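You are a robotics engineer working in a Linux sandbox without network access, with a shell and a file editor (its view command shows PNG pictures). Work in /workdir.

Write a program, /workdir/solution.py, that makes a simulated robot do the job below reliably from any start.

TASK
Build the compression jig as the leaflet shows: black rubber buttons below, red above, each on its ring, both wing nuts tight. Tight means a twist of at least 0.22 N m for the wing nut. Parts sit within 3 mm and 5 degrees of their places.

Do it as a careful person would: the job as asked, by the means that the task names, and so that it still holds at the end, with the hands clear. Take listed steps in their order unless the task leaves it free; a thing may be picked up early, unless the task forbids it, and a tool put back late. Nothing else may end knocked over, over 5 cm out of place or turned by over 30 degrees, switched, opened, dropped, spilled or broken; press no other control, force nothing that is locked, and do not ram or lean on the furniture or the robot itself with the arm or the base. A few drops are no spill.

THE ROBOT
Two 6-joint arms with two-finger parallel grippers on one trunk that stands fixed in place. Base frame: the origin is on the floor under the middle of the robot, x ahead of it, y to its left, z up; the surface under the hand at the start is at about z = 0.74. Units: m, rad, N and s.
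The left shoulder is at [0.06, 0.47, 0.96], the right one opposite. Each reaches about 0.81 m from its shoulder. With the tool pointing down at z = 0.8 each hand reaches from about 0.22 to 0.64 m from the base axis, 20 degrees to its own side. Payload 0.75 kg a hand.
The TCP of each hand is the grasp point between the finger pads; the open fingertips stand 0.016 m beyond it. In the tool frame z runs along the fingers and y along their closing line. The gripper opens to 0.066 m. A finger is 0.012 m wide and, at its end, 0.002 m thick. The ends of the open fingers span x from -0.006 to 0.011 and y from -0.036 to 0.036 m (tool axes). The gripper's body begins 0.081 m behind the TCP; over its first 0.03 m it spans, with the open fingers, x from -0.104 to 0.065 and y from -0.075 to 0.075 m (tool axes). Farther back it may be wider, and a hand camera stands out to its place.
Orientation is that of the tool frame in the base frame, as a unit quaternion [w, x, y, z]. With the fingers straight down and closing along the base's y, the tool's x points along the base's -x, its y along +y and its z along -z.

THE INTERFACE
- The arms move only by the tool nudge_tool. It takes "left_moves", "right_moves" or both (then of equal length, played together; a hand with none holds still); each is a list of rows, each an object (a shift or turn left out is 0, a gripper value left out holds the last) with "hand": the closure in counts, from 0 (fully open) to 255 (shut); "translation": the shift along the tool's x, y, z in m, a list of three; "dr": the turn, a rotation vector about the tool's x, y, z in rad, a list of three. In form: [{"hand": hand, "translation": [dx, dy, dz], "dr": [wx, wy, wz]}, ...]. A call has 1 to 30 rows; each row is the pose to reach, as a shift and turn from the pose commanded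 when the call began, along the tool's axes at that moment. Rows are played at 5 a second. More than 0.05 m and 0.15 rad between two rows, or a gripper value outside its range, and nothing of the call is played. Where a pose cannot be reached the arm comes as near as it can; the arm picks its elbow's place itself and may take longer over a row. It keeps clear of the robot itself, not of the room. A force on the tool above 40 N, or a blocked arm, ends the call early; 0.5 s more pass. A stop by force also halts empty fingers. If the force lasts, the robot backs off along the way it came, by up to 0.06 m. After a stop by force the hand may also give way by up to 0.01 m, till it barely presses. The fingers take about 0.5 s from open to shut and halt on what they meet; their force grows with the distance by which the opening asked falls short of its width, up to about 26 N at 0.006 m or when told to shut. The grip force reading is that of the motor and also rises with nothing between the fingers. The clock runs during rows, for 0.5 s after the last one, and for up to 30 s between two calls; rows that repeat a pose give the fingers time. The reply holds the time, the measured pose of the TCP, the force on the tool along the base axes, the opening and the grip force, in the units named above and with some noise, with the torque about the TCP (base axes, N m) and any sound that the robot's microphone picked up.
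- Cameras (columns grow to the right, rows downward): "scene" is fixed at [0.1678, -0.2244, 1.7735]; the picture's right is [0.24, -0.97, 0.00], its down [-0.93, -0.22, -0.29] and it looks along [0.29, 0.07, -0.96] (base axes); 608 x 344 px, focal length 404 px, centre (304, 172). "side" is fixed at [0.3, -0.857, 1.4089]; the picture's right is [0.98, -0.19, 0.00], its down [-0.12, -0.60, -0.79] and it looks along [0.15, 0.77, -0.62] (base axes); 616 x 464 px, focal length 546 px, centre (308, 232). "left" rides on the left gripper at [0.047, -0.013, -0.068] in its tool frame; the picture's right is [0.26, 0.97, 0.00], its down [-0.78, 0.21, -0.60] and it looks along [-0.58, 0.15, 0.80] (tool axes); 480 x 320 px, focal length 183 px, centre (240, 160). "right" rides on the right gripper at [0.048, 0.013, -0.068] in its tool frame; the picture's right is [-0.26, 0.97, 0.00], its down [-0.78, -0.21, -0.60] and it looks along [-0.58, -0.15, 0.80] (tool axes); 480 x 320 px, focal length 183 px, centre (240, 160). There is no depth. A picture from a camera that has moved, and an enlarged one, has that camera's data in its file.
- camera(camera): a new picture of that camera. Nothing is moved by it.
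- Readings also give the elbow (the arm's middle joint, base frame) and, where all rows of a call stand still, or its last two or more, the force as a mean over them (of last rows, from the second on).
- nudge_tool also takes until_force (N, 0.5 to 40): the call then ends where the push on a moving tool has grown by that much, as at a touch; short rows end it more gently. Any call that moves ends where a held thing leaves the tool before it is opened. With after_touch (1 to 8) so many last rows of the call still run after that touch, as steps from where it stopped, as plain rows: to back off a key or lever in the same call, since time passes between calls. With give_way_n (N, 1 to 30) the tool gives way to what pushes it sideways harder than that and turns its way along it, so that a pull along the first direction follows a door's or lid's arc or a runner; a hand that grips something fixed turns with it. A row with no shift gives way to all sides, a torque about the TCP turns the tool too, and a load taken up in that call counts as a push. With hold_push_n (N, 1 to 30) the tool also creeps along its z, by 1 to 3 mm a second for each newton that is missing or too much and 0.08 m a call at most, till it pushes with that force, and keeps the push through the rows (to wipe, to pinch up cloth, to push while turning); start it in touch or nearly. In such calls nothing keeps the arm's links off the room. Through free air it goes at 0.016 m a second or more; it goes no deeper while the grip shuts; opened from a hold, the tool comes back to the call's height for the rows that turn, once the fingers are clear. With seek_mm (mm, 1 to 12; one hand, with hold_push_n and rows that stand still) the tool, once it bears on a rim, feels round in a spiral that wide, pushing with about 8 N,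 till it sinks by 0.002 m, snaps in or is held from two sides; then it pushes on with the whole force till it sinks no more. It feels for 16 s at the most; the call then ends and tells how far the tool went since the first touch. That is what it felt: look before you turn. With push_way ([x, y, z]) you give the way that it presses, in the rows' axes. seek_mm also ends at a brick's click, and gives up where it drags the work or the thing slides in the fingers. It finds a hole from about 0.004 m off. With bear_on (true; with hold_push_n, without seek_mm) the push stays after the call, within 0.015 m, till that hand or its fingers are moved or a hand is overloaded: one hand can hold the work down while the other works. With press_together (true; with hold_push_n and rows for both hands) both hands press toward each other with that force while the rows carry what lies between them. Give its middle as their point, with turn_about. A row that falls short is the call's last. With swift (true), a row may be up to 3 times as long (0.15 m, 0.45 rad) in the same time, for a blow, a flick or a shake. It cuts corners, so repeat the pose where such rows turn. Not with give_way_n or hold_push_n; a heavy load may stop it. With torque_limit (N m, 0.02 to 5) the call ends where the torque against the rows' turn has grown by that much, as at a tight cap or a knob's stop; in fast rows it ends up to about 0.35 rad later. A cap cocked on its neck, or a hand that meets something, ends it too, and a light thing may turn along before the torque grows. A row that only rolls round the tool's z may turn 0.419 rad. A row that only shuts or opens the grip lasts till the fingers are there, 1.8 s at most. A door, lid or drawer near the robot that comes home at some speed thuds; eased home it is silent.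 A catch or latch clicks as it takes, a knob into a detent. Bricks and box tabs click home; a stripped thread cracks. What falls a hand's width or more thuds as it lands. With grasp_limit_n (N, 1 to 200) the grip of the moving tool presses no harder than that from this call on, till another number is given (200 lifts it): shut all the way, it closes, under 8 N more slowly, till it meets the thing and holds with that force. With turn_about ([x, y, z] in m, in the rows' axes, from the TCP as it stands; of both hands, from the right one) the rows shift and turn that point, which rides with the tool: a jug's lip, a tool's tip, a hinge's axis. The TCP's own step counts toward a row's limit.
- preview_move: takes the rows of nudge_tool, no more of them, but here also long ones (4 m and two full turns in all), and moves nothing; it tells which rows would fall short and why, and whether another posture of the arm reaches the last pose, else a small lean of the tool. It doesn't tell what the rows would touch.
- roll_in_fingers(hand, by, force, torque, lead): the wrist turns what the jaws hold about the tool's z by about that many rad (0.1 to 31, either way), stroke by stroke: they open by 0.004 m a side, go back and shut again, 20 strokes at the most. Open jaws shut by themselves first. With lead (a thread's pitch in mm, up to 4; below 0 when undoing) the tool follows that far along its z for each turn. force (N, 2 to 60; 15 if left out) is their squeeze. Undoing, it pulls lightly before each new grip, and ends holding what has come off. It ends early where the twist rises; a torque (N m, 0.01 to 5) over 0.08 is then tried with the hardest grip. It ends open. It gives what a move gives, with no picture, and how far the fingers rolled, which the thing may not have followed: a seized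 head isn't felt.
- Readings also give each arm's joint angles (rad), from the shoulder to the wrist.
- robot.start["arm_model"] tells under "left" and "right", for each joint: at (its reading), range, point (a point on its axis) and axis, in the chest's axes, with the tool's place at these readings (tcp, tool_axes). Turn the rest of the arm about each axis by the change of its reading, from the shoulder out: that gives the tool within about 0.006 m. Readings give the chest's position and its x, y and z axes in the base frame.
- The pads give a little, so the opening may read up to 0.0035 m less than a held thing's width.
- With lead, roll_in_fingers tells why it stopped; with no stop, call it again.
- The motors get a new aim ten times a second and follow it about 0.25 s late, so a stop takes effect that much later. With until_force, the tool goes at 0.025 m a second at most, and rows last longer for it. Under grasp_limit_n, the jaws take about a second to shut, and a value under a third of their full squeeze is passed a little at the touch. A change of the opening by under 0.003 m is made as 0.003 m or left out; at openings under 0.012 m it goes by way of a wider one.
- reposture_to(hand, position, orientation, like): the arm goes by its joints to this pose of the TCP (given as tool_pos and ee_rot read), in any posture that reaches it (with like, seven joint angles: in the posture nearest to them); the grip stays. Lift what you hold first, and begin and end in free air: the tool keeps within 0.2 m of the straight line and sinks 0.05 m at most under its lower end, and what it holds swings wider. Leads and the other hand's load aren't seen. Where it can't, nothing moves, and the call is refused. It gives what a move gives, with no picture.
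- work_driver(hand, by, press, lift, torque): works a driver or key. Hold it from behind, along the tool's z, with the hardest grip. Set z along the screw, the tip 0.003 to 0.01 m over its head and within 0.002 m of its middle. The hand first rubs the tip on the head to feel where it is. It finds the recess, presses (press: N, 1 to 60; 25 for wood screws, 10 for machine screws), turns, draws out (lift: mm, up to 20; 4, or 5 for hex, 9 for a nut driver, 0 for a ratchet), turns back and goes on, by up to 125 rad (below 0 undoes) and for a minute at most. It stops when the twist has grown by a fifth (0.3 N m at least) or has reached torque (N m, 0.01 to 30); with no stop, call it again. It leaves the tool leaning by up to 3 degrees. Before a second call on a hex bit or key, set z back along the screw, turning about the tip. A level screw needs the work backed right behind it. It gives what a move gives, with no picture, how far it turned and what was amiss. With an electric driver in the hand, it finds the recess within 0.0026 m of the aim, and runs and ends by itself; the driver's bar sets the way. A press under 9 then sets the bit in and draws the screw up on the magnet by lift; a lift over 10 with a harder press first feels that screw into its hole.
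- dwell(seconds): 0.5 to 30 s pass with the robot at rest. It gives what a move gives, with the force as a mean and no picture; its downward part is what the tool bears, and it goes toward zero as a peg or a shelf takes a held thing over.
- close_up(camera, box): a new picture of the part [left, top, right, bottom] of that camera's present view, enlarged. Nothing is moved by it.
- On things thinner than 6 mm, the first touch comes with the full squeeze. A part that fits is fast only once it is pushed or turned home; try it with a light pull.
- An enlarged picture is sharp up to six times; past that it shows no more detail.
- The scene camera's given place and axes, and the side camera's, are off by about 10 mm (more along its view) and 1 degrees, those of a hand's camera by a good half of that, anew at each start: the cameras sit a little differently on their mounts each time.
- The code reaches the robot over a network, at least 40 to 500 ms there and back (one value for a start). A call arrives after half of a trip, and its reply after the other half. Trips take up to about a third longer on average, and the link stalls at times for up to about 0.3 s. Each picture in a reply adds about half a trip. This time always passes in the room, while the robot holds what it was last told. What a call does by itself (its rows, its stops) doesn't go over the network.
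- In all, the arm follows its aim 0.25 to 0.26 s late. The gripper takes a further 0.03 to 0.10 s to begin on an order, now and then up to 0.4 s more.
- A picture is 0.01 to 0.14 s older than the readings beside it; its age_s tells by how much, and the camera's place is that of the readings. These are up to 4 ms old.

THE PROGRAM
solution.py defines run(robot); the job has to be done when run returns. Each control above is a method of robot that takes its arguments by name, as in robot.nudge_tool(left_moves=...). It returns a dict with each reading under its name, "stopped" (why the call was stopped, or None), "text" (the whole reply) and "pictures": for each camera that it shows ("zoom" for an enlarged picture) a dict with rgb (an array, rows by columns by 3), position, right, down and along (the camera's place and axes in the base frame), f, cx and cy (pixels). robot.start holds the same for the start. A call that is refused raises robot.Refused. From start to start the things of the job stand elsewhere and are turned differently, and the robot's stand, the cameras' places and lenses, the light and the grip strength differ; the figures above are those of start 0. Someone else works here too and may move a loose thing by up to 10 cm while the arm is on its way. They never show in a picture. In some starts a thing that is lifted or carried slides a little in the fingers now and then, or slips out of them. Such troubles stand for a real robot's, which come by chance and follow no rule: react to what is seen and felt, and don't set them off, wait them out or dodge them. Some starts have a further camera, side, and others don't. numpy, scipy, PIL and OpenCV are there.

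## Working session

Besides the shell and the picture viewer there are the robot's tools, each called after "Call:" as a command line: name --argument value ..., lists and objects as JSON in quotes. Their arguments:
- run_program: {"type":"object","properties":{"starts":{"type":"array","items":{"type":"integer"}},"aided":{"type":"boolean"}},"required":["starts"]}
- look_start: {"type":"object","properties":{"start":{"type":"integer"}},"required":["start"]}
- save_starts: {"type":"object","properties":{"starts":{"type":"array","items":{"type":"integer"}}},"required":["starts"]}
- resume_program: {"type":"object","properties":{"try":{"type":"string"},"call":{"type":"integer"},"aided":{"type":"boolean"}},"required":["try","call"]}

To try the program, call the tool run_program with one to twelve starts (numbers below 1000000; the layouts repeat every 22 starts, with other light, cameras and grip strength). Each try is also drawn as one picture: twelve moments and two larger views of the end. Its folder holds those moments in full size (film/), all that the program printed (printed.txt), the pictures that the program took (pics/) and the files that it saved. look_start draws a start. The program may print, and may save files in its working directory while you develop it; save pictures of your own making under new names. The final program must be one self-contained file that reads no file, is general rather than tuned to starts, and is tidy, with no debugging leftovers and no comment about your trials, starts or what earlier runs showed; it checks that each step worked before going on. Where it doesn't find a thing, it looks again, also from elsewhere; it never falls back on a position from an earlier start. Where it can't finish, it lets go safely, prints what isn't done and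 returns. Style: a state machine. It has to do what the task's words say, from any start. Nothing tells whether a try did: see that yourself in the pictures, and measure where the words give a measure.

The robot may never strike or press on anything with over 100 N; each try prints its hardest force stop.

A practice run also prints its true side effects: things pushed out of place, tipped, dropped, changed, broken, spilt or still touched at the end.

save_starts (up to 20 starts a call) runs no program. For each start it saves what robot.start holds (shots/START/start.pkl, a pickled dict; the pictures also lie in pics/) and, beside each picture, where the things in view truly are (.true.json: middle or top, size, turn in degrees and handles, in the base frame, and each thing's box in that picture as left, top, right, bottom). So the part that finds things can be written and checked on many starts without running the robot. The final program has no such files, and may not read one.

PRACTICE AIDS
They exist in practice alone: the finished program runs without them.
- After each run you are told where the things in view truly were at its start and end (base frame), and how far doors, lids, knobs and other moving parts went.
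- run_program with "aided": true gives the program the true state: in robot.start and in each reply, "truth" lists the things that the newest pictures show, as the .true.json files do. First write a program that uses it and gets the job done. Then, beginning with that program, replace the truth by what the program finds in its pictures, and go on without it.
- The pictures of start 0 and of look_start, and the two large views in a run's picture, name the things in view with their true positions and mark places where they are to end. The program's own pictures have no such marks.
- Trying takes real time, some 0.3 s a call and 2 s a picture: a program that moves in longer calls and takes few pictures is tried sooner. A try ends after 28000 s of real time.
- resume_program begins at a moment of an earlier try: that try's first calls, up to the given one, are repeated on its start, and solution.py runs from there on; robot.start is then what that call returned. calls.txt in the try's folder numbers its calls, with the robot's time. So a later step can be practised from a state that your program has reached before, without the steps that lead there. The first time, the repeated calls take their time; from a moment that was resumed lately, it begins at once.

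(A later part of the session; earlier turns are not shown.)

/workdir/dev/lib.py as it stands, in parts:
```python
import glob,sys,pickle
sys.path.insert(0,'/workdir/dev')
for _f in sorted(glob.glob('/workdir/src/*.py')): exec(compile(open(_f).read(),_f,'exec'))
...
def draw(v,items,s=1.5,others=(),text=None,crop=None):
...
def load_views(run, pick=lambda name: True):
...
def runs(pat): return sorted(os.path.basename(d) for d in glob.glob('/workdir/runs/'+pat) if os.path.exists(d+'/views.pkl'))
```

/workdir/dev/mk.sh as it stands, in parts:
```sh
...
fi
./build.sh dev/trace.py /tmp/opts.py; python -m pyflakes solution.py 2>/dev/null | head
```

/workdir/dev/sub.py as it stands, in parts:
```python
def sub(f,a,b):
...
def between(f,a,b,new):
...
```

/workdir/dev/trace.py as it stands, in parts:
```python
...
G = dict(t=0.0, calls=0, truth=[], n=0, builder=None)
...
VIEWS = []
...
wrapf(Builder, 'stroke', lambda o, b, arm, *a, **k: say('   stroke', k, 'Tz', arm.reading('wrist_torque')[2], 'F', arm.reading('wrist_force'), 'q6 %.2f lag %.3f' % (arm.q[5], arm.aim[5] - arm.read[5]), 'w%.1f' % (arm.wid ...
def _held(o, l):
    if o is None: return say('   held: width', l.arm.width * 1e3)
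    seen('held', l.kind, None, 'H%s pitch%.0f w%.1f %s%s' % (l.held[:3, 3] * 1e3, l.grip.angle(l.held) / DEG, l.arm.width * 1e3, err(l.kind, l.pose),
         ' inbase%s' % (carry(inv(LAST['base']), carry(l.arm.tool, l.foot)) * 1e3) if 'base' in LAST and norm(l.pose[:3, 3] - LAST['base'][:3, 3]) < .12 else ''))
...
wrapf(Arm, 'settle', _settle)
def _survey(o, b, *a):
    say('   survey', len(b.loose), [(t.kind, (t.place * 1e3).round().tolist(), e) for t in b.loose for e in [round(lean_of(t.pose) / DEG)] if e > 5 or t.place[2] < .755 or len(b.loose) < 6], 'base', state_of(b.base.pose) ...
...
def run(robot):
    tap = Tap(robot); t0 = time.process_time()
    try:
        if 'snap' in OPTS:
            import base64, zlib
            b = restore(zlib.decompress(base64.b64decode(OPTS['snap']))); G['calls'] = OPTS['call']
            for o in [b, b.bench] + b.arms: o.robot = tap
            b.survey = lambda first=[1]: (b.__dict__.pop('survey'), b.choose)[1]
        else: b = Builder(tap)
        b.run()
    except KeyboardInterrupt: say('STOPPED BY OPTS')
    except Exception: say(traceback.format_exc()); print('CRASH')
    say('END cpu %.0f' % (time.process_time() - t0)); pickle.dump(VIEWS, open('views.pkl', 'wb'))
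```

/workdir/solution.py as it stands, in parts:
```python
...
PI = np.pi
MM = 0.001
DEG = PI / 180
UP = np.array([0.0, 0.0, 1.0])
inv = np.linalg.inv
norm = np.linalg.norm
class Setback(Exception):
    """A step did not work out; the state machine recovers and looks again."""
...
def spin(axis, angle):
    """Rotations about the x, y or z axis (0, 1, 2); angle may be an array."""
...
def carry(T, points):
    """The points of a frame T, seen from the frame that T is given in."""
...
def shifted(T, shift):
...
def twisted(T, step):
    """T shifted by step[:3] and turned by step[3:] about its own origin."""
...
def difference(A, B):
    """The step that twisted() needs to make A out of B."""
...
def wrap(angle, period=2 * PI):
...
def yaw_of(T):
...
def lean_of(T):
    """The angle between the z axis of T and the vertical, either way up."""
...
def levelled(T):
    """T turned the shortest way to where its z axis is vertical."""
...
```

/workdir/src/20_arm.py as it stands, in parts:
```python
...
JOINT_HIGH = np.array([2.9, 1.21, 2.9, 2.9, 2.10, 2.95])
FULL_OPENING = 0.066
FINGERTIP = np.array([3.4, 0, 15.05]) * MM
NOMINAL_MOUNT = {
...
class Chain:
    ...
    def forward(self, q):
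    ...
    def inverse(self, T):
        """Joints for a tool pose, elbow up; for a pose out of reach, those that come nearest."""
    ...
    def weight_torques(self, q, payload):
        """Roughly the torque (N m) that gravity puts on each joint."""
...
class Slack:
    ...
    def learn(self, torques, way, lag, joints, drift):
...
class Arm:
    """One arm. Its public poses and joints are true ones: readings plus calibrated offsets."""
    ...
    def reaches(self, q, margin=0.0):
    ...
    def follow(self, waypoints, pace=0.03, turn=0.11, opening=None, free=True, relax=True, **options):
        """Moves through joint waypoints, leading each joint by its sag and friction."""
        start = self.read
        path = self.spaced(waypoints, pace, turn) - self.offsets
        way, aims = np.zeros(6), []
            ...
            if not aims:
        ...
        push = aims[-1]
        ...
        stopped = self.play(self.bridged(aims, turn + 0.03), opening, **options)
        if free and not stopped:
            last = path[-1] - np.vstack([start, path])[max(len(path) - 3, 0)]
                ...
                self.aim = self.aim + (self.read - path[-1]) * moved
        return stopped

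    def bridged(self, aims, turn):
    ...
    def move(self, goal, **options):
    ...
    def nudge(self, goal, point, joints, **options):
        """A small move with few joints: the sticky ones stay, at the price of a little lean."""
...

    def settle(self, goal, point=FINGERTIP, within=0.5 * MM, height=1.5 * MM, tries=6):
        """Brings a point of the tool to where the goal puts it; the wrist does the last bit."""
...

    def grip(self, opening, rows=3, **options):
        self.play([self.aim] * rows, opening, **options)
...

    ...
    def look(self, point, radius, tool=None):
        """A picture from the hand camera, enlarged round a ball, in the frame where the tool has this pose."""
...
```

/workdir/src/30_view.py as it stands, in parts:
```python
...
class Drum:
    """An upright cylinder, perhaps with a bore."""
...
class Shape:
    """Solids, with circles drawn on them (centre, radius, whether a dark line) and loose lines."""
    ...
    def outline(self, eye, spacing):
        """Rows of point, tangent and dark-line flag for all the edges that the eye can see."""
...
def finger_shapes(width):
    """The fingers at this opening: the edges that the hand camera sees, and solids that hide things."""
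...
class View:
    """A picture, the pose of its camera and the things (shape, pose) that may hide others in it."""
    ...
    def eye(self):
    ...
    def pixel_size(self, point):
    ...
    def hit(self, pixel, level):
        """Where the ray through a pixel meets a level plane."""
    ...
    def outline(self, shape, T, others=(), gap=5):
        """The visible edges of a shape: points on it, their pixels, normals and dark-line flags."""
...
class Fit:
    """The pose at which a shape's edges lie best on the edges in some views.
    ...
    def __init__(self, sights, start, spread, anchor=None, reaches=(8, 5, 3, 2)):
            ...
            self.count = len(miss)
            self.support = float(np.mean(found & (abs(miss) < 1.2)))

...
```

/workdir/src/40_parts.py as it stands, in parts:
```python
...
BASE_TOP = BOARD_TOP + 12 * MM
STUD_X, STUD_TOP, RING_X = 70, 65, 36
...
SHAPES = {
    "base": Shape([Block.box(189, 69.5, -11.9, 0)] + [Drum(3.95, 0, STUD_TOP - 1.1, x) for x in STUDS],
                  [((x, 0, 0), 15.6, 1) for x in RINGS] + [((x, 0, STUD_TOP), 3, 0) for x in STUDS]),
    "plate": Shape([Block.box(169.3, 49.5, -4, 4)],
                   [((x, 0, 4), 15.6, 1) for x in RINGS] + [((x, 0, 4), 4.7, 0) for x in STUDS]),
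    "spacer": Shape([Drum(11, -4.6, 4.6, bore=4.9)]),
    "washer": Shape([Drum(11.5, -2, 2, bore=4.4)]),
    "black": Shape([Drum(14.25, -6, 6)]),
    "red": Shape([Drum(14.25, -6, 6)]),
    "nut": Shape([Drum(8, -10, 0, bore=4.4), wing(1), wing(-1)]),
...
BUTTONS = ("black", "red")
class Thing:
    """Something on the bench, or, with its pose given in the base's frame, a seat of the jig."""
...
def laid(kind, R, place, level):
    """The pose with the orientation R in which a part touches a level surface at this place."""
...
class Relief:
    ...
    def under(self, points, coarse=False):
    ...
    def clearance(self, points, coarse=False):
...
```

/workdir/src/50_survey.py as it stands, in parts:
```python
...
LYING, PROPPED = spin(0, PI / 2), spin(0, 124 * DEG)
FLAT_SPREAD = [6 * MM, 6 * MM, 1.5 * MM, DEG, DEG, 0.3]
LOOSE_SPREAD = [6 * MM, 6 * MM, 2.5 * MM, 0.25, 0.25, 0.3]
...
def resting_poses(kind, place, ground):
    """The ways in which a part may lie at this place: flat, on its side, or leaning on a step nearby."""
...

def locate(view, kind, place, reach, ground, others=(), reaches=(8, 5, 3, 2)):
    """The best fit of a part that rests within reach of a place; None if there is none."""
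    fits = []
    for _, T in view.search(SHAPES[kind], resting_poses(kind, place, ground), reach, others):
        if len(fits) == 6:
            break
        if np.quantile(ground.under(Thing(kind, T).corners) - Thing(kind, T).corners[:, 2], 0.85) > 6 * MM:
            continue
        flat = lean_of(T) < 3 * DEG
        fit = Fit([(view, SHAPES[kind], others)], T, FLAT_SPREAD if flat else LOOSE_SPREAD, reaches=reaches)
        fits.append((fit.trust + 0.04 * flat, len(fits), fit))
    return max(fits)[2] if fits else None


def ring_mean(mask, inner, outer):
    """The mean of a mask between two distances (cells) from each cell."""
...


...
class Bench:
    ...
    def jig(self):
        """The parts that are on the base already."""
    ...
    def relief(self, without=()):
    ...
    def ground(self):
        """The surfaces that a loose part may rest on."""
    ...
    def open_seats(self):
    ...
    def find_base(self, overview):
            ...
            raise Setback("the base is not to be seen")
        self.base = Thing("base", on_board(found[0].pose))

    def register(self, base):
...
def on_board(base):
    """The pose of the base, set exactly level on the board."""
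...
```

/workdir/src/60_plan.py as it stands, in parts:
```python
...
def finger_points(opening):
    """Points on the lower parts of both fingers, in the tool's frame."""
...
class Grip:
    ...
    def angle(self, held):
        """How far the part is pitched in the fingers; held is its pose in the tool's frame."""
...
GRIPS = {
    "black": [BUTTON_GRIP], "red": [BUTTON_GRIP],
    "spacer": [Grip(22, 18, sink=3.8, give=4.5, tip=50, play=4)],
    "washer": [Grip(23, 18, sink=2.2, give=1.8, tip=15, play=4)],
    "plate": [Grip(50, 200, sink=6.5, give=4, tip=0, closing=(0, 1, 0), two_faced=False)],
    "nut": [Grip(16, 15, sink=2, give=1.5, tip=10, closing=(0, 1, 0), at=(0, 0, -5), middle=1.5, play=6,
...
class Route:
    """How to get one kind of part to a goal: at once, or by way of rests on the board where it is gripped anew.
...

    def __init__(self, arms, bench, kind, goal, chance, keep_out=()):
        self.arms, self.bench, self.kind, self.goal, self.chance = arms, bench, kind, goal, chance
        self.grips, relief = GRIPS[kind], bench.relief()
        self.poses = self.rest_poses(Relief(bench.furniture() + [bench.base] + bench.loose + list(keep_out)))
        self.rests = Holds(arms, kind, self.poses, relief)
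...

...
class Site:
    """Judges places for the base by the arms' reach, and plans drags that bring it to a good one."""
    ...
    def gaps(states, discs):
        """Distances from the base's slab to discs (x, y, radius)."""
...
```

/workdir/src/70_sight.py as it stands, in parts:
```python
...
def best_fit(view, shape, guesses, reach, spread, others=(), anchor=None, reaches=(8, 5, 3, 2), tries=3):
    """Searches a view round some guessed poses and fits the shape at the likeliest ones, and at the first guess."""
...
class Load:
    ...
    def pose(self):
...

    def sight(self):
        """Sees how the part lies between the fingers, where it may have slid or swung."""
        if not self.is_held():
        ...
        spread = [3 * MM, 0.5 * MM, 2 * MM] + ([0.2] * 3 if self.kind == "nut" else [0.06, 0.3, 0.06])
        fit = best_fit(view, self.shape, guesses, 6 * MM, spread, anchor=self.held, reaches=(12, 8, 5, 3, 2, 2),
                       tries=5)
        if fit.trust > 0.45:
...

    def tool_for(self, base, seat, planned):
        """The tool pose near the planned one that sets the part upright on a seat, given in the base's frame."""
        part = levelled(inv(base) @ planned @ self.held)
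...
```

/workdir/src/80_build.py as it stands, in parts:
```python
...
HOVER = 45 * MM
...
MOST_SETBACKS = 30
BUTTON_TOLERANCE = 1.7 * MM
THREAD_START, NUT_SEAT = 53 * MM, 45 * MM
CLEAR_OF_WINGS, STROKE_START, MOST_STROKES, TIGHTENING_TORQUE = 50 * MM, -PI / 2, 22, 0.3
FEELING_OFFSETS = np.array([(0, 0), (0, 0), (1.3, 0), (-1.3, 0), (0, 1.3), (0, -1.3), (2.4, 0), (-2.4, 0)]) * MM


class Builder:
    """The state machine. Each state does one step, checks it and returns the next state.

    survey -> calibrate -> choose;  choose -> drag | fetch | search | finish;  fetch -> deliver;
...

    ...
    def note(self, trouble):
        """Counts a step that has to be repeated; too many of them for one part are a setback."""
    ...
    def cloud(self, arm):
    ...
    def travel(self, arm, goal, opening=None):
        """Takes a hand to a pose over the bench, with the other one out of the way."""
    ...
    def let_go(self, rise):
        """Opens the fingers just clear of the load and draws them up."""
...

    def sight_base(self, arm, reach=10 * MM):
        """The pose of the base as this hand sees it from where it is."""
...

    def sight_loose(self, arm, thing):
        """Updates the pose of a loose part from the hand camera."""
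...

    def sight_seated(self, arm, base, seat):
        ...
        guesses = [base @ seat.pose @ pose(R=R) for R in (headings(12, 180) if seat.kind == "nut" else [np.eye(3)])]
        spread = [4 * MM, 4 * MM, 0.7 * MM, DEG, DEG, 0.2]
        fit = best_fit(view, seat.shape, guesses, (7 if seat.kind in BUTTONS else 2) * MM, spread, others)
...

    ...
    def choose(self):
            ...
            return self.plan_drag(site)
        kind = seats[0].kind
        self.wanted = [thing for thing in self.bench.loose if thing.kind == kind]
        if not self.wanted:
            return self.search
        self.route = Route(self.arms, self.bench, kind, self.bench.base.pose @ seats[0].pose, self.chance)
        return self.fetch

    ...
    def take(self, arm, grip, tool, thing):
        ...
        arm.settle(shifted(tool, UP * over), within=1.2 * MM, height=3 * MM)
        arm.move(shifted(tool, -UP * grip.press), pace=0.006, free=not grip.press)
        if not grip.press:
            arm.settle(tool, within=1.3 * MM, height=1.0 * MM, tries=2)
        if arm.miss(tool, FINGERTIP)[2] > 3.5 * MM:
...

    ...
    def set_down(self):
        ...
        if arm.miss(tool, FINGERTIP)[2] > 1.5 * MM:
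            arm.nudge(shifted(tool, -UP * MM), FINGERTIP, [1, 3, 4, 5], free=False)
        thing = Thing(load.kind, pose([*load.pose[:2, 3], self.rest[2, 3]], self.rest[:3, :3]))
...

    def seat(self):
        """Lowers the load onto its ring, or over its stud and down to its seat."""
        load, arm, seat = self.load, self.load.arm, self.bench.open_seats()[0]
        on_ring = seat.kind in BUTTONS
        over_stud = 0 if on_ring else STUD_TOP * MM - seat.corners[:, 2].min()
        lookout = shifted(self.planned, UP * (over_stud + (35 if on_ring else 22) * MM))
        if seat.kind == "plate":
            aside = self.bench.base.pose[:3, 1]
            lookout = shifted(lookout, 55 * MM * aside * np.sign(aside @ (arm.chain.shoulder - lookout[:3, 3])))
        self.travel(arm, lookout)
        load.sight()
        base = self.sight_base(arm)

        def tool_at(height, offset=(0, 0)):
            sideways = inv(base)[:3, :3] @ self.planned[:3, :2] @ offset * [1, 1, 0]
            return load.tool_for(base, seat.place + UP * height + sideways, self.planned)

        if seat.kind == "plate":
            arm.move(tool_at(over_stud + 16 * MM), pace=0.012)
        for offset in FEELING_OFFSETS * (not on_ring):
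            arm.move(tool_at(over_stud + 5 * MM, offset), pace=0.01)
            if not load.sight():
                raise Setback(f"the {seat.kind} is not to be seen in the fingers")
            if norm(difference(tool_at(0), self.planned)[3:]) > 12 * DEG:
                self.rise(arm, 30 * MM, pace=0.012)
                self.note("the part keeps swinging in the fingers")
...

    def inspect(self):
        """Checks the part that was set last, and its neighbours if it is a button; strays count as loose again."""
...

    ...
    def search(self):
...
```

```bash
cd /workdir; python - <<'E'
exec(open('/workdir/dev/sub.py').read())
sub('src/40_parts.py','"black": Shape([Drum(14.25, -6, 6)]),\n    "red": Shape([Drum(14.25, -6, 6)]),','"black": Shape([Drum(14.4, -6, 6)]),\n    "red": Shape([Drum(14.4, -6, 6)]),')
sub('src/40_parts.py','Drum(11, -4.6, 4.6, bore=4.9)','Drum(10.9, -4.8, 4.8, bore=4.9)')
f='src/30_view.py'
sub(f,"            self.support = float(np.mean(found & (abs(miss) < 1.2)))","            tolerance = max(1.2, 0.25 * MM / sights[0][0].pixel_size(self.pose[:3, 3]))\n            self.support = float(np.mean(found * np.clip(1.5 - 0.75 * abs(miss) / tolerance, 0, 1)))")
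f='src/50_survey.py'
between(f,'def locate(','def ring_mean','''def locate(view, kind, place, reach, ground, others=(), reaches=(8, 5, 3, 2)):
    """The best fit of a part that rests within reach of a place; None if there is none."""
    fits, room = [], {True: 3, False: 5}
    for _, T in view.search(SHAPES[kind], resting_poses(kind, place, ground), reach, others):
        flat, corners = bool(lean_of(T) < 3 * DEG), Thing(kind, T).corners
        if room[flat] and np.quantile(ground.under(corners) - corners[:, 2], 0.85) < 6 * MM:
            room[flat] -= 1
            fit = Fit([(view, SHAPES[kind], others)], T, FLAT_SPREAD if flat else LOOSE_SPREAD, reaches=reaches)
            fits.append((fit.trust + 0.04 * flat, len(fits), fit))
    return max(fits)[2] if fits else None


''')
sub(f,"FLAT_SPREAD = [6 * MM, 6 * MM, 1.5 * MM,","FLAT_SPREAD = [6 * MM, 6 * MM, 2 * MM,")
sub(f,'''        self.base = Thing("base", on_board(found[0].pose))
''','''        base = on_board(found[0].pose)
        if self.base and base[:3, 0] @ self.base.pose[:3, 0] < 0:
            base = base @ pose(R=spin(2, PI))
        self.base = Thing("base", base)
''')
f='src/20_arm.py'
between(f,"        if free and not stopped:","        return stopped\n",'''        blocked = (self.tool - self.chain.forward(path[-1] + self.offsets))[2, 3] > 5 * MM and self.tool[2, 3] < 0.84
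        if free and not stopped and not blocked:
            last = path[-1] - np.vstack([start, path])[max(len(path) - 3, 0)]
            moved = (last * way > 0.002) & ((self.read - start) * way > 0.001) | (last * way > 0.01)
            if known:
                drift = 0.0004 + 0.002 * min(norm(self.read - start), 1)
                self.slack.learn(self.chain.weight_torques(path[-1], self.payload), way, self.read - push, moved, drift)
            else:
                self.aim = self.aim + (self.read - path[-1]) * moved
''')
f='src/80_build.py'
between(f,"    def sight_base(","    def sight_loose",'''    def obstructions(self, arm, tool):
        """What may hide the base from a hand: the parts on it and the hand's load."""
        carried = [(self.load.shape, tool @ self.load.held)] if self.load and self.load.arm is arm else []
        return [(thing.shape, thing.pose) for thing in self.bench.jig()] + carried

    def lookout(self, arm, tool):
        """A pose near this one, and turned like it, from which the hand camera sees much of the base."""
        base, view = self.bench.base, View(arm.wide, pose())
        shifts = np.array([(x, y, z) for x in range(-80, 81, 40) for y in (0, -55, 55) for z in (0, 30)]) * MM
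        tools = shifted(np.tile(tool, (len(shifts), 1, 1)), shifts @ base.pose[:3, :3].T)
        clear = self.bench.relief().clearance(carry(tools, self.cloud(arm)), coarse=True) > 8 * MM
        fit = arm.reaches(arm.chain.inverse(tools)) & clear
        worth = np.full(len(tools), -np.inf)
        for k in np.flatnonzero(fit):
            view.camera, view.blockers = tools[k] @ arm.mount, [(finger_shapes(arm.width)[1], tools[k])]
            points = view.outline(base.shape, base.pose, self.obstructions(arm, tools[k]), gap=0)[0]
            stud_tops = len(set(np.sign(points[points[:, 2] > (STUD_TOP - 2) * MM, 0])))
            extent = np.ptp(points[:, 0]) if len(points) else 0
            worth[k] = len(points) / 300 + 0.15 * stud_tops + 3 * extent - 3 * norm(shifts[k])
        return tools[worth.argmax()] if fit.any() else tool

    def sight_base(self, arm, moved=0.0):
        """The pose of the base as this hand sees it; moved is how far it may have gone since it was last seen."""
        base, others = self.bench.base, self.obstructions(arm, arm.tool)
        view = arm.look(carry(base.pose, UP * 20 * MM), 0.1)
        fit = Fit([(view, base.shape, others)], base.pose, [1.2 * MM] * 3 + [0.25 * DEG] * 3, reaches=(6, 4, 3, 2, 2))
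        if moved or fit.trust < 0.75:
            reach = max(moved, 10 * MM)
            guesses = [twisted(base.pose, np.r_[0, 0, 0, 0, 0, k * reach / 0.4]) for k in sorted(range(-5, 6), key=abs)]
            wider = best_fit(view, base.shape, guesses, reach, [6 * MM, 6 * MM, 1.5 * MM, 0.4 * DEG, 0.4 * DEG, 0.1], others)
            fit = wider if moved or wider.trust > fit.trust + 0.08 else fit
        if fit.trust < 0.5 or abs(fit.pose[2, 3] - BASE_TOP) > 7 * MM:
            raise Setback("the base is not where it was")
        base.pose = on_board(fit.pose)
        return fit.pose

''')
sub(f,"spread = [4 * MM, 4 * MM, 0.7 * MM, DEG, DEG, 0.2]","spread = [4 * MM, 4 * MM, 1.0 * MM, DEG, DEG, 0.2]")
sub(f,'''        kind = seats[0].kind
        self.wanted = [thing for thing in self.bench.loose if thing.kind == kind]
        if not self.wanted:
            return self.search
        self.route = Route(self.arms, self.bench, kind, self.bench.base.pose @ seats[0].pose, self.chance)
''','''        kind, goal = seats[0].kind, self.bench.base.pose @ seats[0].pose
        strays = [thing for thing in self.bench.loose if thing.corners[:, 2].min() > BASE_TOP - 3 * MM
                  and Site.gaps(site.start, np.r_[thing.place[:2], 0][None])[0] == 0]
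        if strays:
            self.wanted = [min(strays, key=lambda thing: norm(thing.place - goal[:3, 3]))]
            goal = goal if self.wanted[0].kind == kind else None
        else:
            self.wanted = [thing for thing in self.bench.loose if thing.kind == kind]
        if not self.wanted:
            return self.search
        self.route = Route(self.arms, self.bench, self.wanted[0].kind, goal, self.chance, self.wanted[:len(strays)][:1])
''')
sub(f,"self.chance, self.wanted[:len(strays)][:1])","self.chance, ignore=self.wanted)")
sub('src/60_plan.py',"chance, keep_out=()):","chance, keep_out=(), ignore=()):")
sub('src/60_plan.py',"GRIPS[kind], bench.relief()\n","GRIPS[kind], bench.relief(without=ignore if len(ignore) == 1 else ())\n")
between(f,"    def seat(self):","    def inspect(self):",'''    def seat(self):
        """Brings the load over its seat, and sets it on its ring or slips it down its stud."""
        load, arm, seat = self.load, self.load.arm, self.bench.open_seats()[0]
        clear = 12 * MM if seat.kind in BUTTONS else STUD_TOP * MM - seat.corners[:, 2].min()
        self.travel(arm, self.lookout(arm, shifted(self.planned, UP * (clear + 22 * MM))))
        seen = load.sight(self.bench.base)
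        seating = Seating(load, self.sight_base(arm), seat, self.planned)
        if not seen or norm(difference(seating.tool(0), self.planned)[3:]) > 12 * DEG:
            self.note(f"the {seat.kind} does not lie still in the fingers")
            return self.deliver
        if norm(seating.miss()[:2]) > 8 * MM:
            self.travel(arm, seating.tool(clear + 12 * MM))
        if seat.kind in BUTTONS:
            seating.set_on_ring()
        else:
            seating.slip_on(clear, self.bench.base)
            seating.slide_down((THREAD_START - NUT_SEAT) * (seat.kind == "nut"))
        if seat.kind == "nut":
            seat.pose = pose(seat.place + UP * seating.miss()[2], spin(2, yaw_of(inv(seating.base) @ load.pose)))
        self.let_go(max(clear + 15 * MM - seating.miss()[2], HOVER))
        self.bench.built.append(seat)
        self.worker = arm
        return self.inspect

''')
sub(f,'''        base = self.sight_base(arm)
        for seat in [s for''','''        lookout = self.lookout(arm, arm.tool)
        if norm(lookout - arm.tool) > MM:
            self.travel(arm, lookout)
        base = self.sight_base(arm)
        for seat in [s for''')
sub(f,"BUTTON_TOLERANCE = 1.7 * MM","BUTTON_TOLERANCE = 2.0 * MM")
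between(f,"FEELING_OFFSETS =","\n\nclass Builder","")
sub(f,"        arm.move(shifted(tool, -UP * grip.press), pace=0.006, free=not grip.press)\n","        arm.move(shifted(tool, -UP * grip.press), pace=0.006, free=False)\n")
f='src/70_sight.py'
sub(f,'''    def sight(self):
        """Sees how the part lies between the fingers, where it may have slid or swung."""''','''    def sight(self, nearby=None):
        """Sees how the part lies between the fingers, where it may have slid or swung."""''')
sub(f,"fit = best_fit(view, self.shape, guesses, 6 * MM, spread, anchor=self.held, reaches=(12, 8, 5, 3, 2, 2),\n                       tries=5)","others = [(nearby.shape, inv(self.arm.tool) @ nearby.pose)] if nearby else []\n        fit = best_fit(view, self.shape, guesses, 6 * MM, spread, others, self.held, (12, 8, 5, 3, 2, 2), tries=5)")
s=open('/workdir/'+f).read(); s=s[:s.index("\n    def tool_for(")]+'''

class Seating:
    """The fine moves that bring a load to a seat of the base, as that hand has just seen it."""

    FEELING = np.array([(0, 0), (0, 0), (1.3, 0), (-1.3, 0), (0, 1.3), (0, -1.3), (2.4, 0), (-2.4, 0)]) * MM

    def __init__(self, load, base, seat, planned):
        self.load, self.arm, self.base, self.seat, self.planned = load, load.arm, base, seat, planned
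        self.offset = np.zeros(3)

    def tool(self, height):
        """The tool pose near the planned one that holds the part upright, so high over its seat."""
        part = levelled(inv(self.base) @ self.planned @ self.load.held)
        if self.seat.kind == "plate":
            part = twisted(part, np.r_[0, 0, 0, 0, 0, -wrap(yaw_of(part), PI)])
        return self.base @ pose(self.seat.place + self.offset + UP * height, part[:3, :3]) @ inv(self.load.held)

    def miss(self):
        """Where the part is, relative to its seat."""
        return carry(inv(self.base), self.load.pose[:3, 3]) - self.seat.place

    def overreach(self):
        """How far the fingertips stand out below the part."""
        tool = self.tool(0)
        lowest = carry(tool, finger_points(self.arm.width))[:, 2].min()
        return max(carry(tool, self.load.foot)[2] - lowest, 0)

    def set_on_ring(self):
        arm, load = self.arm, self.load
        arm.move(self.tool(self.overreach() + 6 * MM), pace=0.01)
        load.sight(Thing("base", self.base))
        for _ in range(3):
            rest = self.overreach()
            arm.settle(self.tool(rest + 4.5 * MM), load.foot, within=1.0 * MM, height=3 * MM, tries=3)
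            arm.nudge(self.tool(rest + 0.5 * MM), load.foot, SHORT_REACH, pace=0.003, free=False)
            arm.settle(self.tool(rest + 0.5 * MM), load.foot, within=0.5 * MM, height=1.5 * MM, tries=3, free=False)
            load.sight(Thing("base", self.base))
            if norm(self.miss()[:2]) < 1.1 * MM and self.miss()[2] < rest + 2.5 * MM:
                return
        if norm(self.miss()[:2]) > 2 * MM or self.miss()[2] > rest + 4 * MM:
            raise Setback(f"the {load.kind} button does not go to its ring")

    def slip_on(self, top, base):
        """Gets the part's hole over the stud's top, feeling round a little where it does not go at once."""
        arm, load = self.arm, self.load
        for offset in self.FEELING:
            self.offset = self.base[:3, :3].T @ self.planned[:3, :2] @ offset * [1, 1, 0]
            arm.move(self.tool(top + 6 * MM), pace=0.01)
            if not load.sight(base):
                raise Setback(f"the {load.kind} is not to be seen in the fingers")
            arm.settle(self.tool(top + 4 * MM), load.foot, within=0.5 * MM, height=1.5 * MM)
            pitch = load.grip.angle(load.held)
            arm.nudge(self.tool(top - 6 * MM), load.foot, SHORT_REACH, pace=0.002, free=False)
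            load.sight(base)
            swing = abs(wrap(load.grip.angle(load.held) - pitch, PI))
            if self.miss()[2] < top - 3.2 * MM and swing < (1.5 if load.kind == "plate" else 8) * DEG:
                return
        raise Setback(f"the {load.kind} does not go onto the stud")

    def slide_down(self, rest):
        arm, load = self.arm, self.load
        rest += self.overreach()
        self.offset = self.miss() * [0.5, 0.5, 0]
        for _ in range(4):
            arm.move(self.tool(rest - 1.5 * MM), pace=0.005, free=False)
            if self.miss()[2] < rest + 3 * MM and load.kind != "plate":
                return
            load.sight()
            if self.miss()[2] < rest + 3 * MM and lean_of(inv(self.base) @ load.pose) < 3 * DEG:
                return
            arm.move(self.tool(self.miss()[2] + 2 * MM), pace=0.003, free=False)
        raise Setback(f"the {load.kind} sticks on its way down")
'''
open('/workdir/'+f,'w').write(s)
f='src/20_arm.py'
between(f,"    def settle(","    def grip(",'''    def settle(self, goal, point=FINGERTIP, within=0.5 * MM, height=1.5 * MM, tries=6, **options):
        """Brings a point of the tool to where the goal puts it; the wrist does the last bit."""
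        for _ in range(tries):
            miss = self.miss(goal, point)
            if norm(miss[:2]) > 3 * MM or norm(miss[3:5]) > 1.5 * DEG:
                self.move(goal, **options)
            elif abs(miss[2]) > height:
                self.nudge(goal, point, SHORT_REACH, **options)
            elif norm(miss[:2]) > within or abs(miss[5]) > within / 0.1:
                self.nudge(shifted(goal, UP * miss[2]), point, WRIST, **options)
            else:
                break

''')
sub(f,"FULL_OPENING = 0.066\n","WRIST, SHORT_REACH = [3, 4, 5], [1, 3, 4, 5]\nFULL_OPENING = 0.066\n")
sub('src/80_build.py',"FINGERTIP, [1, 3, 4, 5], free=False)","FINGERTIP, SHORT_REACH, free=False)")
sub('src/80_build.py',"height=1.0 * MM, tries=2)","height=1.0 * MM, tries=2, free=False)")
f='dev/trace.py'
sub(f,"def _held(o, l):","def _held(o, l, *a):")
sub(f,"def _survey(",'''_follow = Arm.follow
MOVES = []
def _fol(arm, waypoints, **k):
    start, aim0, st = arm.read.copy(), arm.aim.copy(), arm.slack.state.copy(); out = _follow(arm, waypoints, **k)
    MOVES.append(dict(call=G['calls'], side=arm.side, start=start, aim0=aim0, goal=np.array(waypoints)[-1] - arm.offsets, read=arm.read.copy(), aim=arm.aim.copy(), k=k, slack=st, payload=arm.payload, known=arm.aim_known, n=len(waypoints), offsets=arm.offsets.copy()))
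    return out
Arm.follow = _fol
def _survey(''')
sub(f,"pickle.dump(VIEWS, open('views.pkl', 'wb'))","pickle.dump(VIEWS, open('views.pkl', 'wb')); pickle.dump(MOVES, open('moves.pkl', 'wb'))")
E
cat >> dev/lib.py <<'E'
def load_snap(run,call):
    import io
    fs=[f for f in sorted(glob.glob(f'/workdir/runs/{run}/snap*.pkl')) if int(f[-8:-4])<=call]
    class U(pickle.Unpickler):
        def persistent_load(s,p): return SHAPES[p[1]] if p[0]=='shape' else GRIPS[p[1]][p[2]] if p[0]=='grip' else globals()[p[1]]
    return U(open(fs[-1],'rb')).load()
KIND=dict(brass='spacer',thick='washer',red='red',black='black',wing='nut',pressure='plate',compression='base')
def true_of(r,kind,p):
    c=[t for t in r.truth if KIND.get(t['name'].split()[0])==kind]
    return min(c,key=lambda t:norm(p-t['centre'])) if c else None
E
cat > dev/t_loose.py <<'E'
exec(open('/workdir/dev/lib.py').read())
ims=[]
for run in runs(sys.argv[1]):
    out=[]
    for r in load_views(run,lambda n:n.startswith('loose')):
        b=load_snap(run,r.call); centre=r.view.hit(r.view.size/2,r.T[2,3]); 
        place=r.T[:3,3] if norm(centre-r.T[:3,3])>.012 else centre
        F=locate(r.view,r.kind,place,.012,b.bench.ground(),r.others,reaches=(10,6,4,3,2)); t=true_of(r,r.kind,place)
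        if not F: out.append('%d NONE'%r.call); continue
        tl=min(t['tilt'],180-t['tilt']) if t else -1; dz=F.pose[2,3]*1e3-t['centre'][2]*1e3 if t else 0
        out.append('%d:%s %.2f z%.1f'%(r.call,r.kind[:2],F.trust,dz)+(' TILT%.0f/%.0f'%(lean_of(F.pose)/DEG,tl) if abs(lean_of(F.pose)/DEG-tl)>5 else ''))
    print(run,', '.join(out))
E
python dev/t_loose.py '01[9]*'; dev/mk.sh "setbacks=3"; (cd /tmp; python -c "exec(open('/workdir/solution.py').read())")
```

```text
019_start0 52:re 0.77 z1.2, 67:re 0.93 z-0.1, 83:sp 0.87 z0.2, 111:sp 0.88 z0.1, 140:bl 0.90 z0.3, 152:bl 0.93 z-0.3, 183:bl 0.76 z0.3, 195:bl 0.92 z0.4
019_start1 53:bl 0.44 z9.9 TILT85/0, 65:bl 0.93 z-0.1, 81:bl 0.92 z-0.3, 125:sp 0.90 z-2.4, 153:sp 0.87 z-0.3, 181:bl 0.93 z0.0, 203:bl 0.93 z0.1, 249:bl 0.89 z0.3, 339:bl 0.91 z0.3, 363:pl 0.95 z0.8
019_start4 52:re 0.95 z0.5, 68:re 0.93 z1.6, 103:sp 0.89 z-0.1, 130:sp 0.86 z-0.9, 161:bl 0.95 z0.6, 173:bl 0.86 z1.9, 185:bl 0.91 z1.6
019_start5 74:sp 0.88 z0.1, 104:sp 0.83 z-1.2, 132:bl 0.90 z0.2, 161:bl 0.94 z-1.0, 185:bl 0.38 z1.0, 211:bl 0.90 z-0.2
2205 solution.py
```

```bash
cd /workdir; cat > dev/c2.py <<'E'
exec(open('/workdir/dev/lib.py').read())
ims=[]
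for run,call in (('019_start5',185),('019_start0',52),('019_start0',183)):
    r=[r for r in load_views(run,lambda n:n.startswith('loose')) if r.call==call][0]
    b=load_snap(run,r.call); F=locate(r.view,r.kind,r.T[:3,3],.012,b.bench.ground(),r.others,reaches=(10,6,4,3,2)); print(F.trust,F.pose[:3,3]-r.T[:3,3])
    for rs in ((10,6,4,3,2),(10,8,6,4,3,3,2),(14,10,7,5,4,3)):
        T=r.view.search(SHAPES[r.kind],[laid(r.kind,np.eye(3),r.T[:3,3],b.bench.ground().under(r.T[:3,3]))],.012,r.others)[0][1]
        print(rs,Fit([(r.view,SHAPES[r.kind],r.others)],T,FLAT_SPREAD,reaches=rs).trust)
    ims.append(draw(r.view,[(SHAPES[r.kind],F.pose)],1,r.others))
cv2.imwrite('pics/m.png',np.hstack(ims)[...,::-1])
E
python dev/c2.py
```

```text
0.876198702156084 [ 0.  0. -0.]
(10, 6, 4, 3, 2) 0.876198702156084
(10, 8, 6, 4, 3, 3, 2) 0.878421594930202
(14, 10, 7, 5, 4, 3) 0.8773060987706142
0.8891032475484156 [ 0.  0. -0.]
(10, 6, 4, 3, 2) 0.8891032475484156
(10, 8, 6, 4, 3, 3, 2) 0.9110976649259758
(14, 10, 7, 5, 4, 3) 0.8438949025351918
0.8749260766075663 [ 0.   -0.   -0.01]
(10, 6, 4, 3, 2) 0.8749260766075663
(10, 8, 6, 4, 3, 3, 2) 0.8730593727281427
(14, 10, 7, 5, 4, 3) 0.701949952515655
```

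View /workdir/pics/m.png

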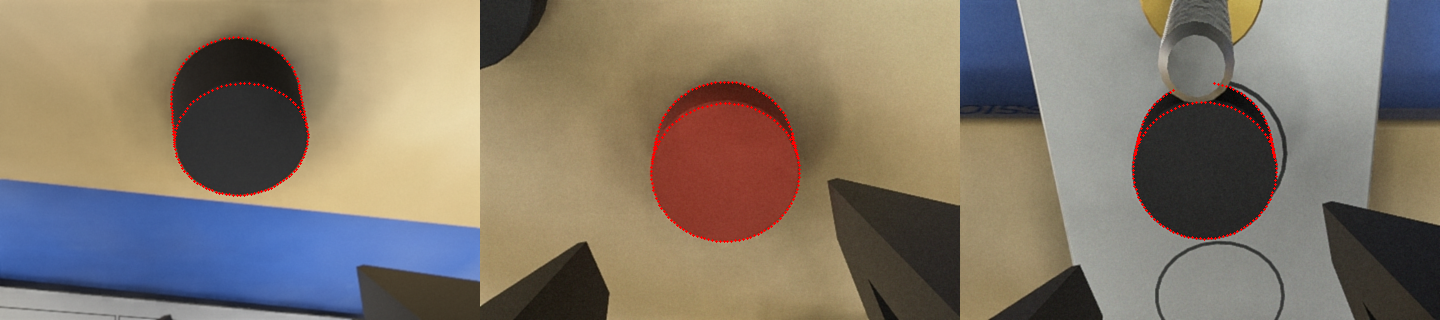

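Call:
run_program --starts '[5,0,1,4]' --aided true

```text
start 5: the program ran to its end; ended at 175 s after 84 calls; force stops 0; side effects: jig spacer01 is still touched; picture: runs/020_start5/film.png
truly, at the start (base frame, m): compression jig base middle [0.453, -0.033, 0.79], turned 1.0 degrees; brass spacer middle [0.343, 0.097, 0.757], turned -71.0 degrees; brass spacer middle [0.432, 0.251, 0.757], turned -111.0 degrees; black rubber button middle [0.479, -0.179, 0.758], turned -113.0 degrees; black rubber button middle [0.624, -0.068, 0.758], turned -144.0 degrees; black rubber button middle [0.356, -0.243, 0.758], turned -164.0 degrees; pressure plate middle [0.515, 0.14, 0.766], turned -90.0 degrees; brass spacer middle [0.436, 0.108, 0.757], turned -23.0 degrees; brass spacer middle [0.391, 0.243, 0.757], turned 17.0 degrees; red rubber button middle [0.382, -0.17, 0.758], turned -105.0 degrees; red rubber button middle [0.548, -0.449, 0.753], turned -72.0 degrees; red rubber button middle [0.368, -0.376, 0.758], turned 100.0 degrees; pressure plate middle [0.6, 0.14, 0.766], turned -90.0 degrees; thick washer middle [0.58, -0.25, 0.762], turned -90.0 degrees; thick washer middle [0.58, -0.31, 0.762], turned -90.0 degrees; wing nut middle [0.515, -0.114, 0.76], turned 82.0 degrees
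truly, at the end (base frame, m): compression jig base middle [0.377, -0.043, 0.79], turned -1.0 degrees; brass spacer middle [0.343, 0.097, 0.757], turned -71.0 degrees; brass spacer middle [0.43, 0.25, 0.793], turned -113.0 degrees; black rubber button middle [0.479, -0.179, 0.758], turned -113.0 degrees; black rubber button middle [0.624, -0.068, 0.758], turned -144.0 degrees; black rubber button middle [0.356, -0.243, 0.758], turned -164.0 degrees; pressure plate middle [0.515, 0.14, 0.766], turned -90.0 degrees; brass spacer middle [0.436, 0.108, 0.757], turned -23.0 degrees; brass spacer middle [0.391, 0.243, 0.757], turned 17.0 degrees; red rubber button middle [0.382, -0.17, 0.758], turned -105.0 degrees; red rubber button middle [0.548, -0.449, 0.753], turned -72.0 degrees; red rubber button middle [0.368, -0.376, 0.758], turned 100.0 degrees; pressure plate middle [0.6, 0.14, 0.766], turned -90.0 degrees; thick washer middle [0.58, -0.25, 0.762], turned -90.0 degrees; thick washer middle [0.58, -0.31, 0.762], turned -90.0 degrees; wing nut middle [0.516, -0.111, 0.76], turned 82.0 degrees
CRASH

start 0: the program ran to its end; ended at 164 s after 96 calls; force stops 0; side effects: jig spacer11 is still touched; picture: runs/020_start0/film.png
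truly, at the start (base frame, m): compression jig base middle [0.527, -0.017, 0.79], turned 8.0 degrees; brass spacer middle [0.393, 0.028, 0.757], turned -55.0 degrees; brass spacer middle [0.378, 0.099, 0.757], turned 107.0 degrees; black rubber button middle [0.375, -0.142, 0.758], turned 116.0 degrees; black rubber button middle [0.471, -0.302, 0.758], turned 59.0 degrees; black rubber button middle [0.655, -0.447, 0.754], turned 48.0 degrees; pressure plate middle [0.515, 0.14, 0.766], turned -90.0 degrees; brass spacer middle [0.378, 0.174, 0.757], turned -151.0 degrees; brass spacer middle [0.448, 0.183, 0.757], turned -54.0 degrees; red rubber button middle [0.396, -0.089, 0.758], turned 52.0 degrees; red rubber button middle [0.548, -0.435, 0.758], turned -60.0 degrees; red rubber button middle [0.498, -0.456, 0.754], turned -180.0 degrees; pressure plate middle [0.6, 0.14, 0.766], turned -90.0 degrees; thick washer middle [0.58, -0.25, 0.762], turned -90.0 degrees; thick washer middle [0.58, -0.31, 0.762], turned -90.0 degrees; wing nut middle [0.633, -0.271, 0.76], turned -115.0 degrees
truly, at the end (base frame, m): compression jig base middle [0.376, -0.041, 0.79], turned 4.0 degrees; brass spacer middle [0.393, 0.028, 0.757], turned -55.0 degrees; brass spacer middle [0.378, 0.099, 0.757], turned 107.0 degrees; black rubber button middle [0.375, -0.142, 0.758], turned 116.0 degrees; black rubber button middle [0.471, -0.302, 0.758], turned 59.0 degrees; black rubber button middle [0.655, -0.447, 0.754], turned 48.0 degrees; pressure plate middle [0.515, 0.14, 0.766], turned -90.0 degrees; brass spacer middle [0.378, 0.174, 0.757], turned -151.0 degrees; brass spacer middle [0.449, 0.182, 0.79], turned -54.0 degrees; red rubber button middle [0.433, -0.251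, 0.758], turned 52.0 degrees; red rubber button middle [0.548, -0.435, 0.758], turned -60.0 degrees; red rubber button middle [0.498, -0.456, 0.754], turned -180.0 degrees; pressure plate middle [0.6, 0.14, 0.766], turned -90.0 degrees; thick washer middle [0.58, -0.25, 0.762], turned -90.0 degrees; thick washer middle [0.58, -0.31, 0.762], turned -90.0 degrees; wing nut middle [0.633, -0.271, 0.76], turned -115.0 degrees
CRASH

start 1: the program ran to its end; ended at 181 s after 104 calls; force stops 0; side effects: jig spacer01 is still touched; picture: runs/020_start1/film.png
truly, at the start (base frame, m): compression jig base middle [0.515, -0.09, 0.79], turned -90.0 degrees; brass spacer middle [0.601, 0.024, 0.757], turned 104.0 degrees; brass spacer middle [0.429, 0.096, 0.757], turned -104.0 degrees; black rubber button middle [0.445, -0.137, 0.758], turned 55.0 degrees; black rubber button middle [0.365, -0.215, 0.758], turned -131.0 degrees; black rubber button middle [0.428, -0.447, 0.754], turned -48.0 degrees; pressure plate middle [0.515, 0.14, 0.766], turned -90.0 degrees; brass spacer middle [0.412, 0.159, 0.757], turned -52.0 degrees; brass spacer middle [0.398, 0.225, 0.757], turned 171.0 degrees; red rubber button middle [0.477, -0.234, 0.758], turned 25.0 degrees; red rubber button middle [0.345, -0.353, 0.758], turned 97.0 degrees; red rubber button middle [0.625, -0.383, 0.758], turned -93.0 degrees; pressure plate middle [0.6, 0.14, 0.766], turned -90.0 degrees; thick washer middle [0.58, -0.25, 0.762], turned -90.0 degrees; thick washer middle [0.58, -0.31, 0.762], turned -90.0 degrees; wing nut middle [0.624, -0.23, 0.76], turned -80.0 degrees
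truly, at the end (base frame, m): compression jig base middle [0.416, -0.051, 0.79], turned -53.0 degrees; brass spacer middle [0.601, 0.024, 0.757], turned 104.0 degrees; brass spacer middle [0.429, 0.097, 0.794], turned -95.0 degrees; black rubber button middle [0.366, -0.112, 0.758], turned 55.0 degrees; black rubber button middle [0.365, -0.215, 0.758], turned -131.0 degrees; black rubber button middle [0.428, -0.447, 0.754], turned -48.0 degrees; pressure plate middle [0.515, 0.14, 0.766], turned -90.0 degrees; brass spacer middle [0.412, 0.159, 0.757], turned -52.0 degrees; brass spacer middle [0.398, 0.225, 0.757], turned 171.0 degrees; red rubber button middle [0.477, -0.234, 0.758], turned 25.0 degrees; red rubber button middle [0.345, -0.353, 0.758], turned 97.0 degrees; red rubber button middle [0.625, -0.383, 0.758], turned -93.0 degrees; pressure plate middle [0.6, 0.14, 0.766], turned -90.0 degrees; thick washer middle [0.58, -0.25, 0.762], turned -90.0 degrees; thick washer middle [0.58, -0.31, 0.762], turned -90.0 degrees; wing nut middle [0.623, -0.227, 0.76], turned -80.0 degrees
CRASH

start 4: the program ran to its end; ended at 179 s after 103 calls; force stops 0; side effects: jig spacer11 is still touched; picture: runs/020_start4/film.png
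truly, at the start (base frame, m): compression jig base middle [0.558, -0.015, 0.79], turned -174.0 degrees; brass spacer middle [0.364, 0.124, 0.757], turned -93.0 degrees; brass spacer middle [0.397, 0.24, 0.757], turned -95.0 degrees; black rubber button middle [0.429, 0.035, 0.758], turned -85.0 degrees; black rubber button middle [0.475, -0.339, 0.758], turned 12.0 degrees; black rubber button middle [0.634, -0.196, 0.758], turned -130.0 degrees; pressure plate middle [0.515, 0.24, 0.766], turned -90.0 degrees; brass spacer middle [0.45, 0.211, 0.757], turned 71.0 degrees; brass spacer middle [0.451, 0.346, 0.757], turned -24.0 degrees; red rubber button middle [0.392, -0.125, 0.758], turned 24.0 degrees; red rubber button middle [0.359, -0.066, 0.758], turned -179.0 degrees; red rubber button middle [0.552, -0.302, 0.758], turned -90.0 degrees; pressure plate middle [0.6, 0.24, 0.766], turned -90.0 degrees; thick washer middle [0.58, -0.15, 0.762], turned -90.0 degrees; thick washer middle [0.58, -0.21, 0.762], turned -90.0 degrees; wing nut middle [0.534, -0.172, 0.76], turned -44.0 degrees
truly, at the end (base frame, m): compression jig base middle [0.374, -0.047, 0.79], turned 174.0 degrees; brass spacer middle [0.364, 0.124, 0.757], turned -93.0 degrees; brass spacer middle [0.397, 0.24, 0.757], turned -95.0 degrees; black rubber button middle [0.429, 0.035, 0.758], turned -85.0 degrees; black rubber button middle [0.475, -0.339, 0.758], turned 12.0 degrees; black rubber button middle [0.634, -0.196, 0.758], turned -130.0 degrees; pressure plate middle [0.515, 0.24, 0.766], turned -90.0 degrees; brass spacer middle [0.45, 0.211, 0.757], turned 71.0 degrees; brass spacer middle [0.449, 0.346, 0.791], turned -24.0 degrees; red rubber button middle [0.392, -0.125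, 0.758], turned 24.0 degrees; red rubber button middle [0.469, -0.259, 0.758], turned -179.0 degrees; red rubber button middle [0.552, -0.302, 0.758], turned -90.0 degrees; pressure plate middle [0.6, 0.24, 0.766], turned -90.0 degrees; thick washer middle [0.58, -0.15, 0.762], turned -90.0 degrees; thick washer middle [0.58, -0.21, 0.762], turned -90.0 degrees; wing nut middle [0.536, -0.173, 0.76], turned -43.0 degrees
CRASH
```

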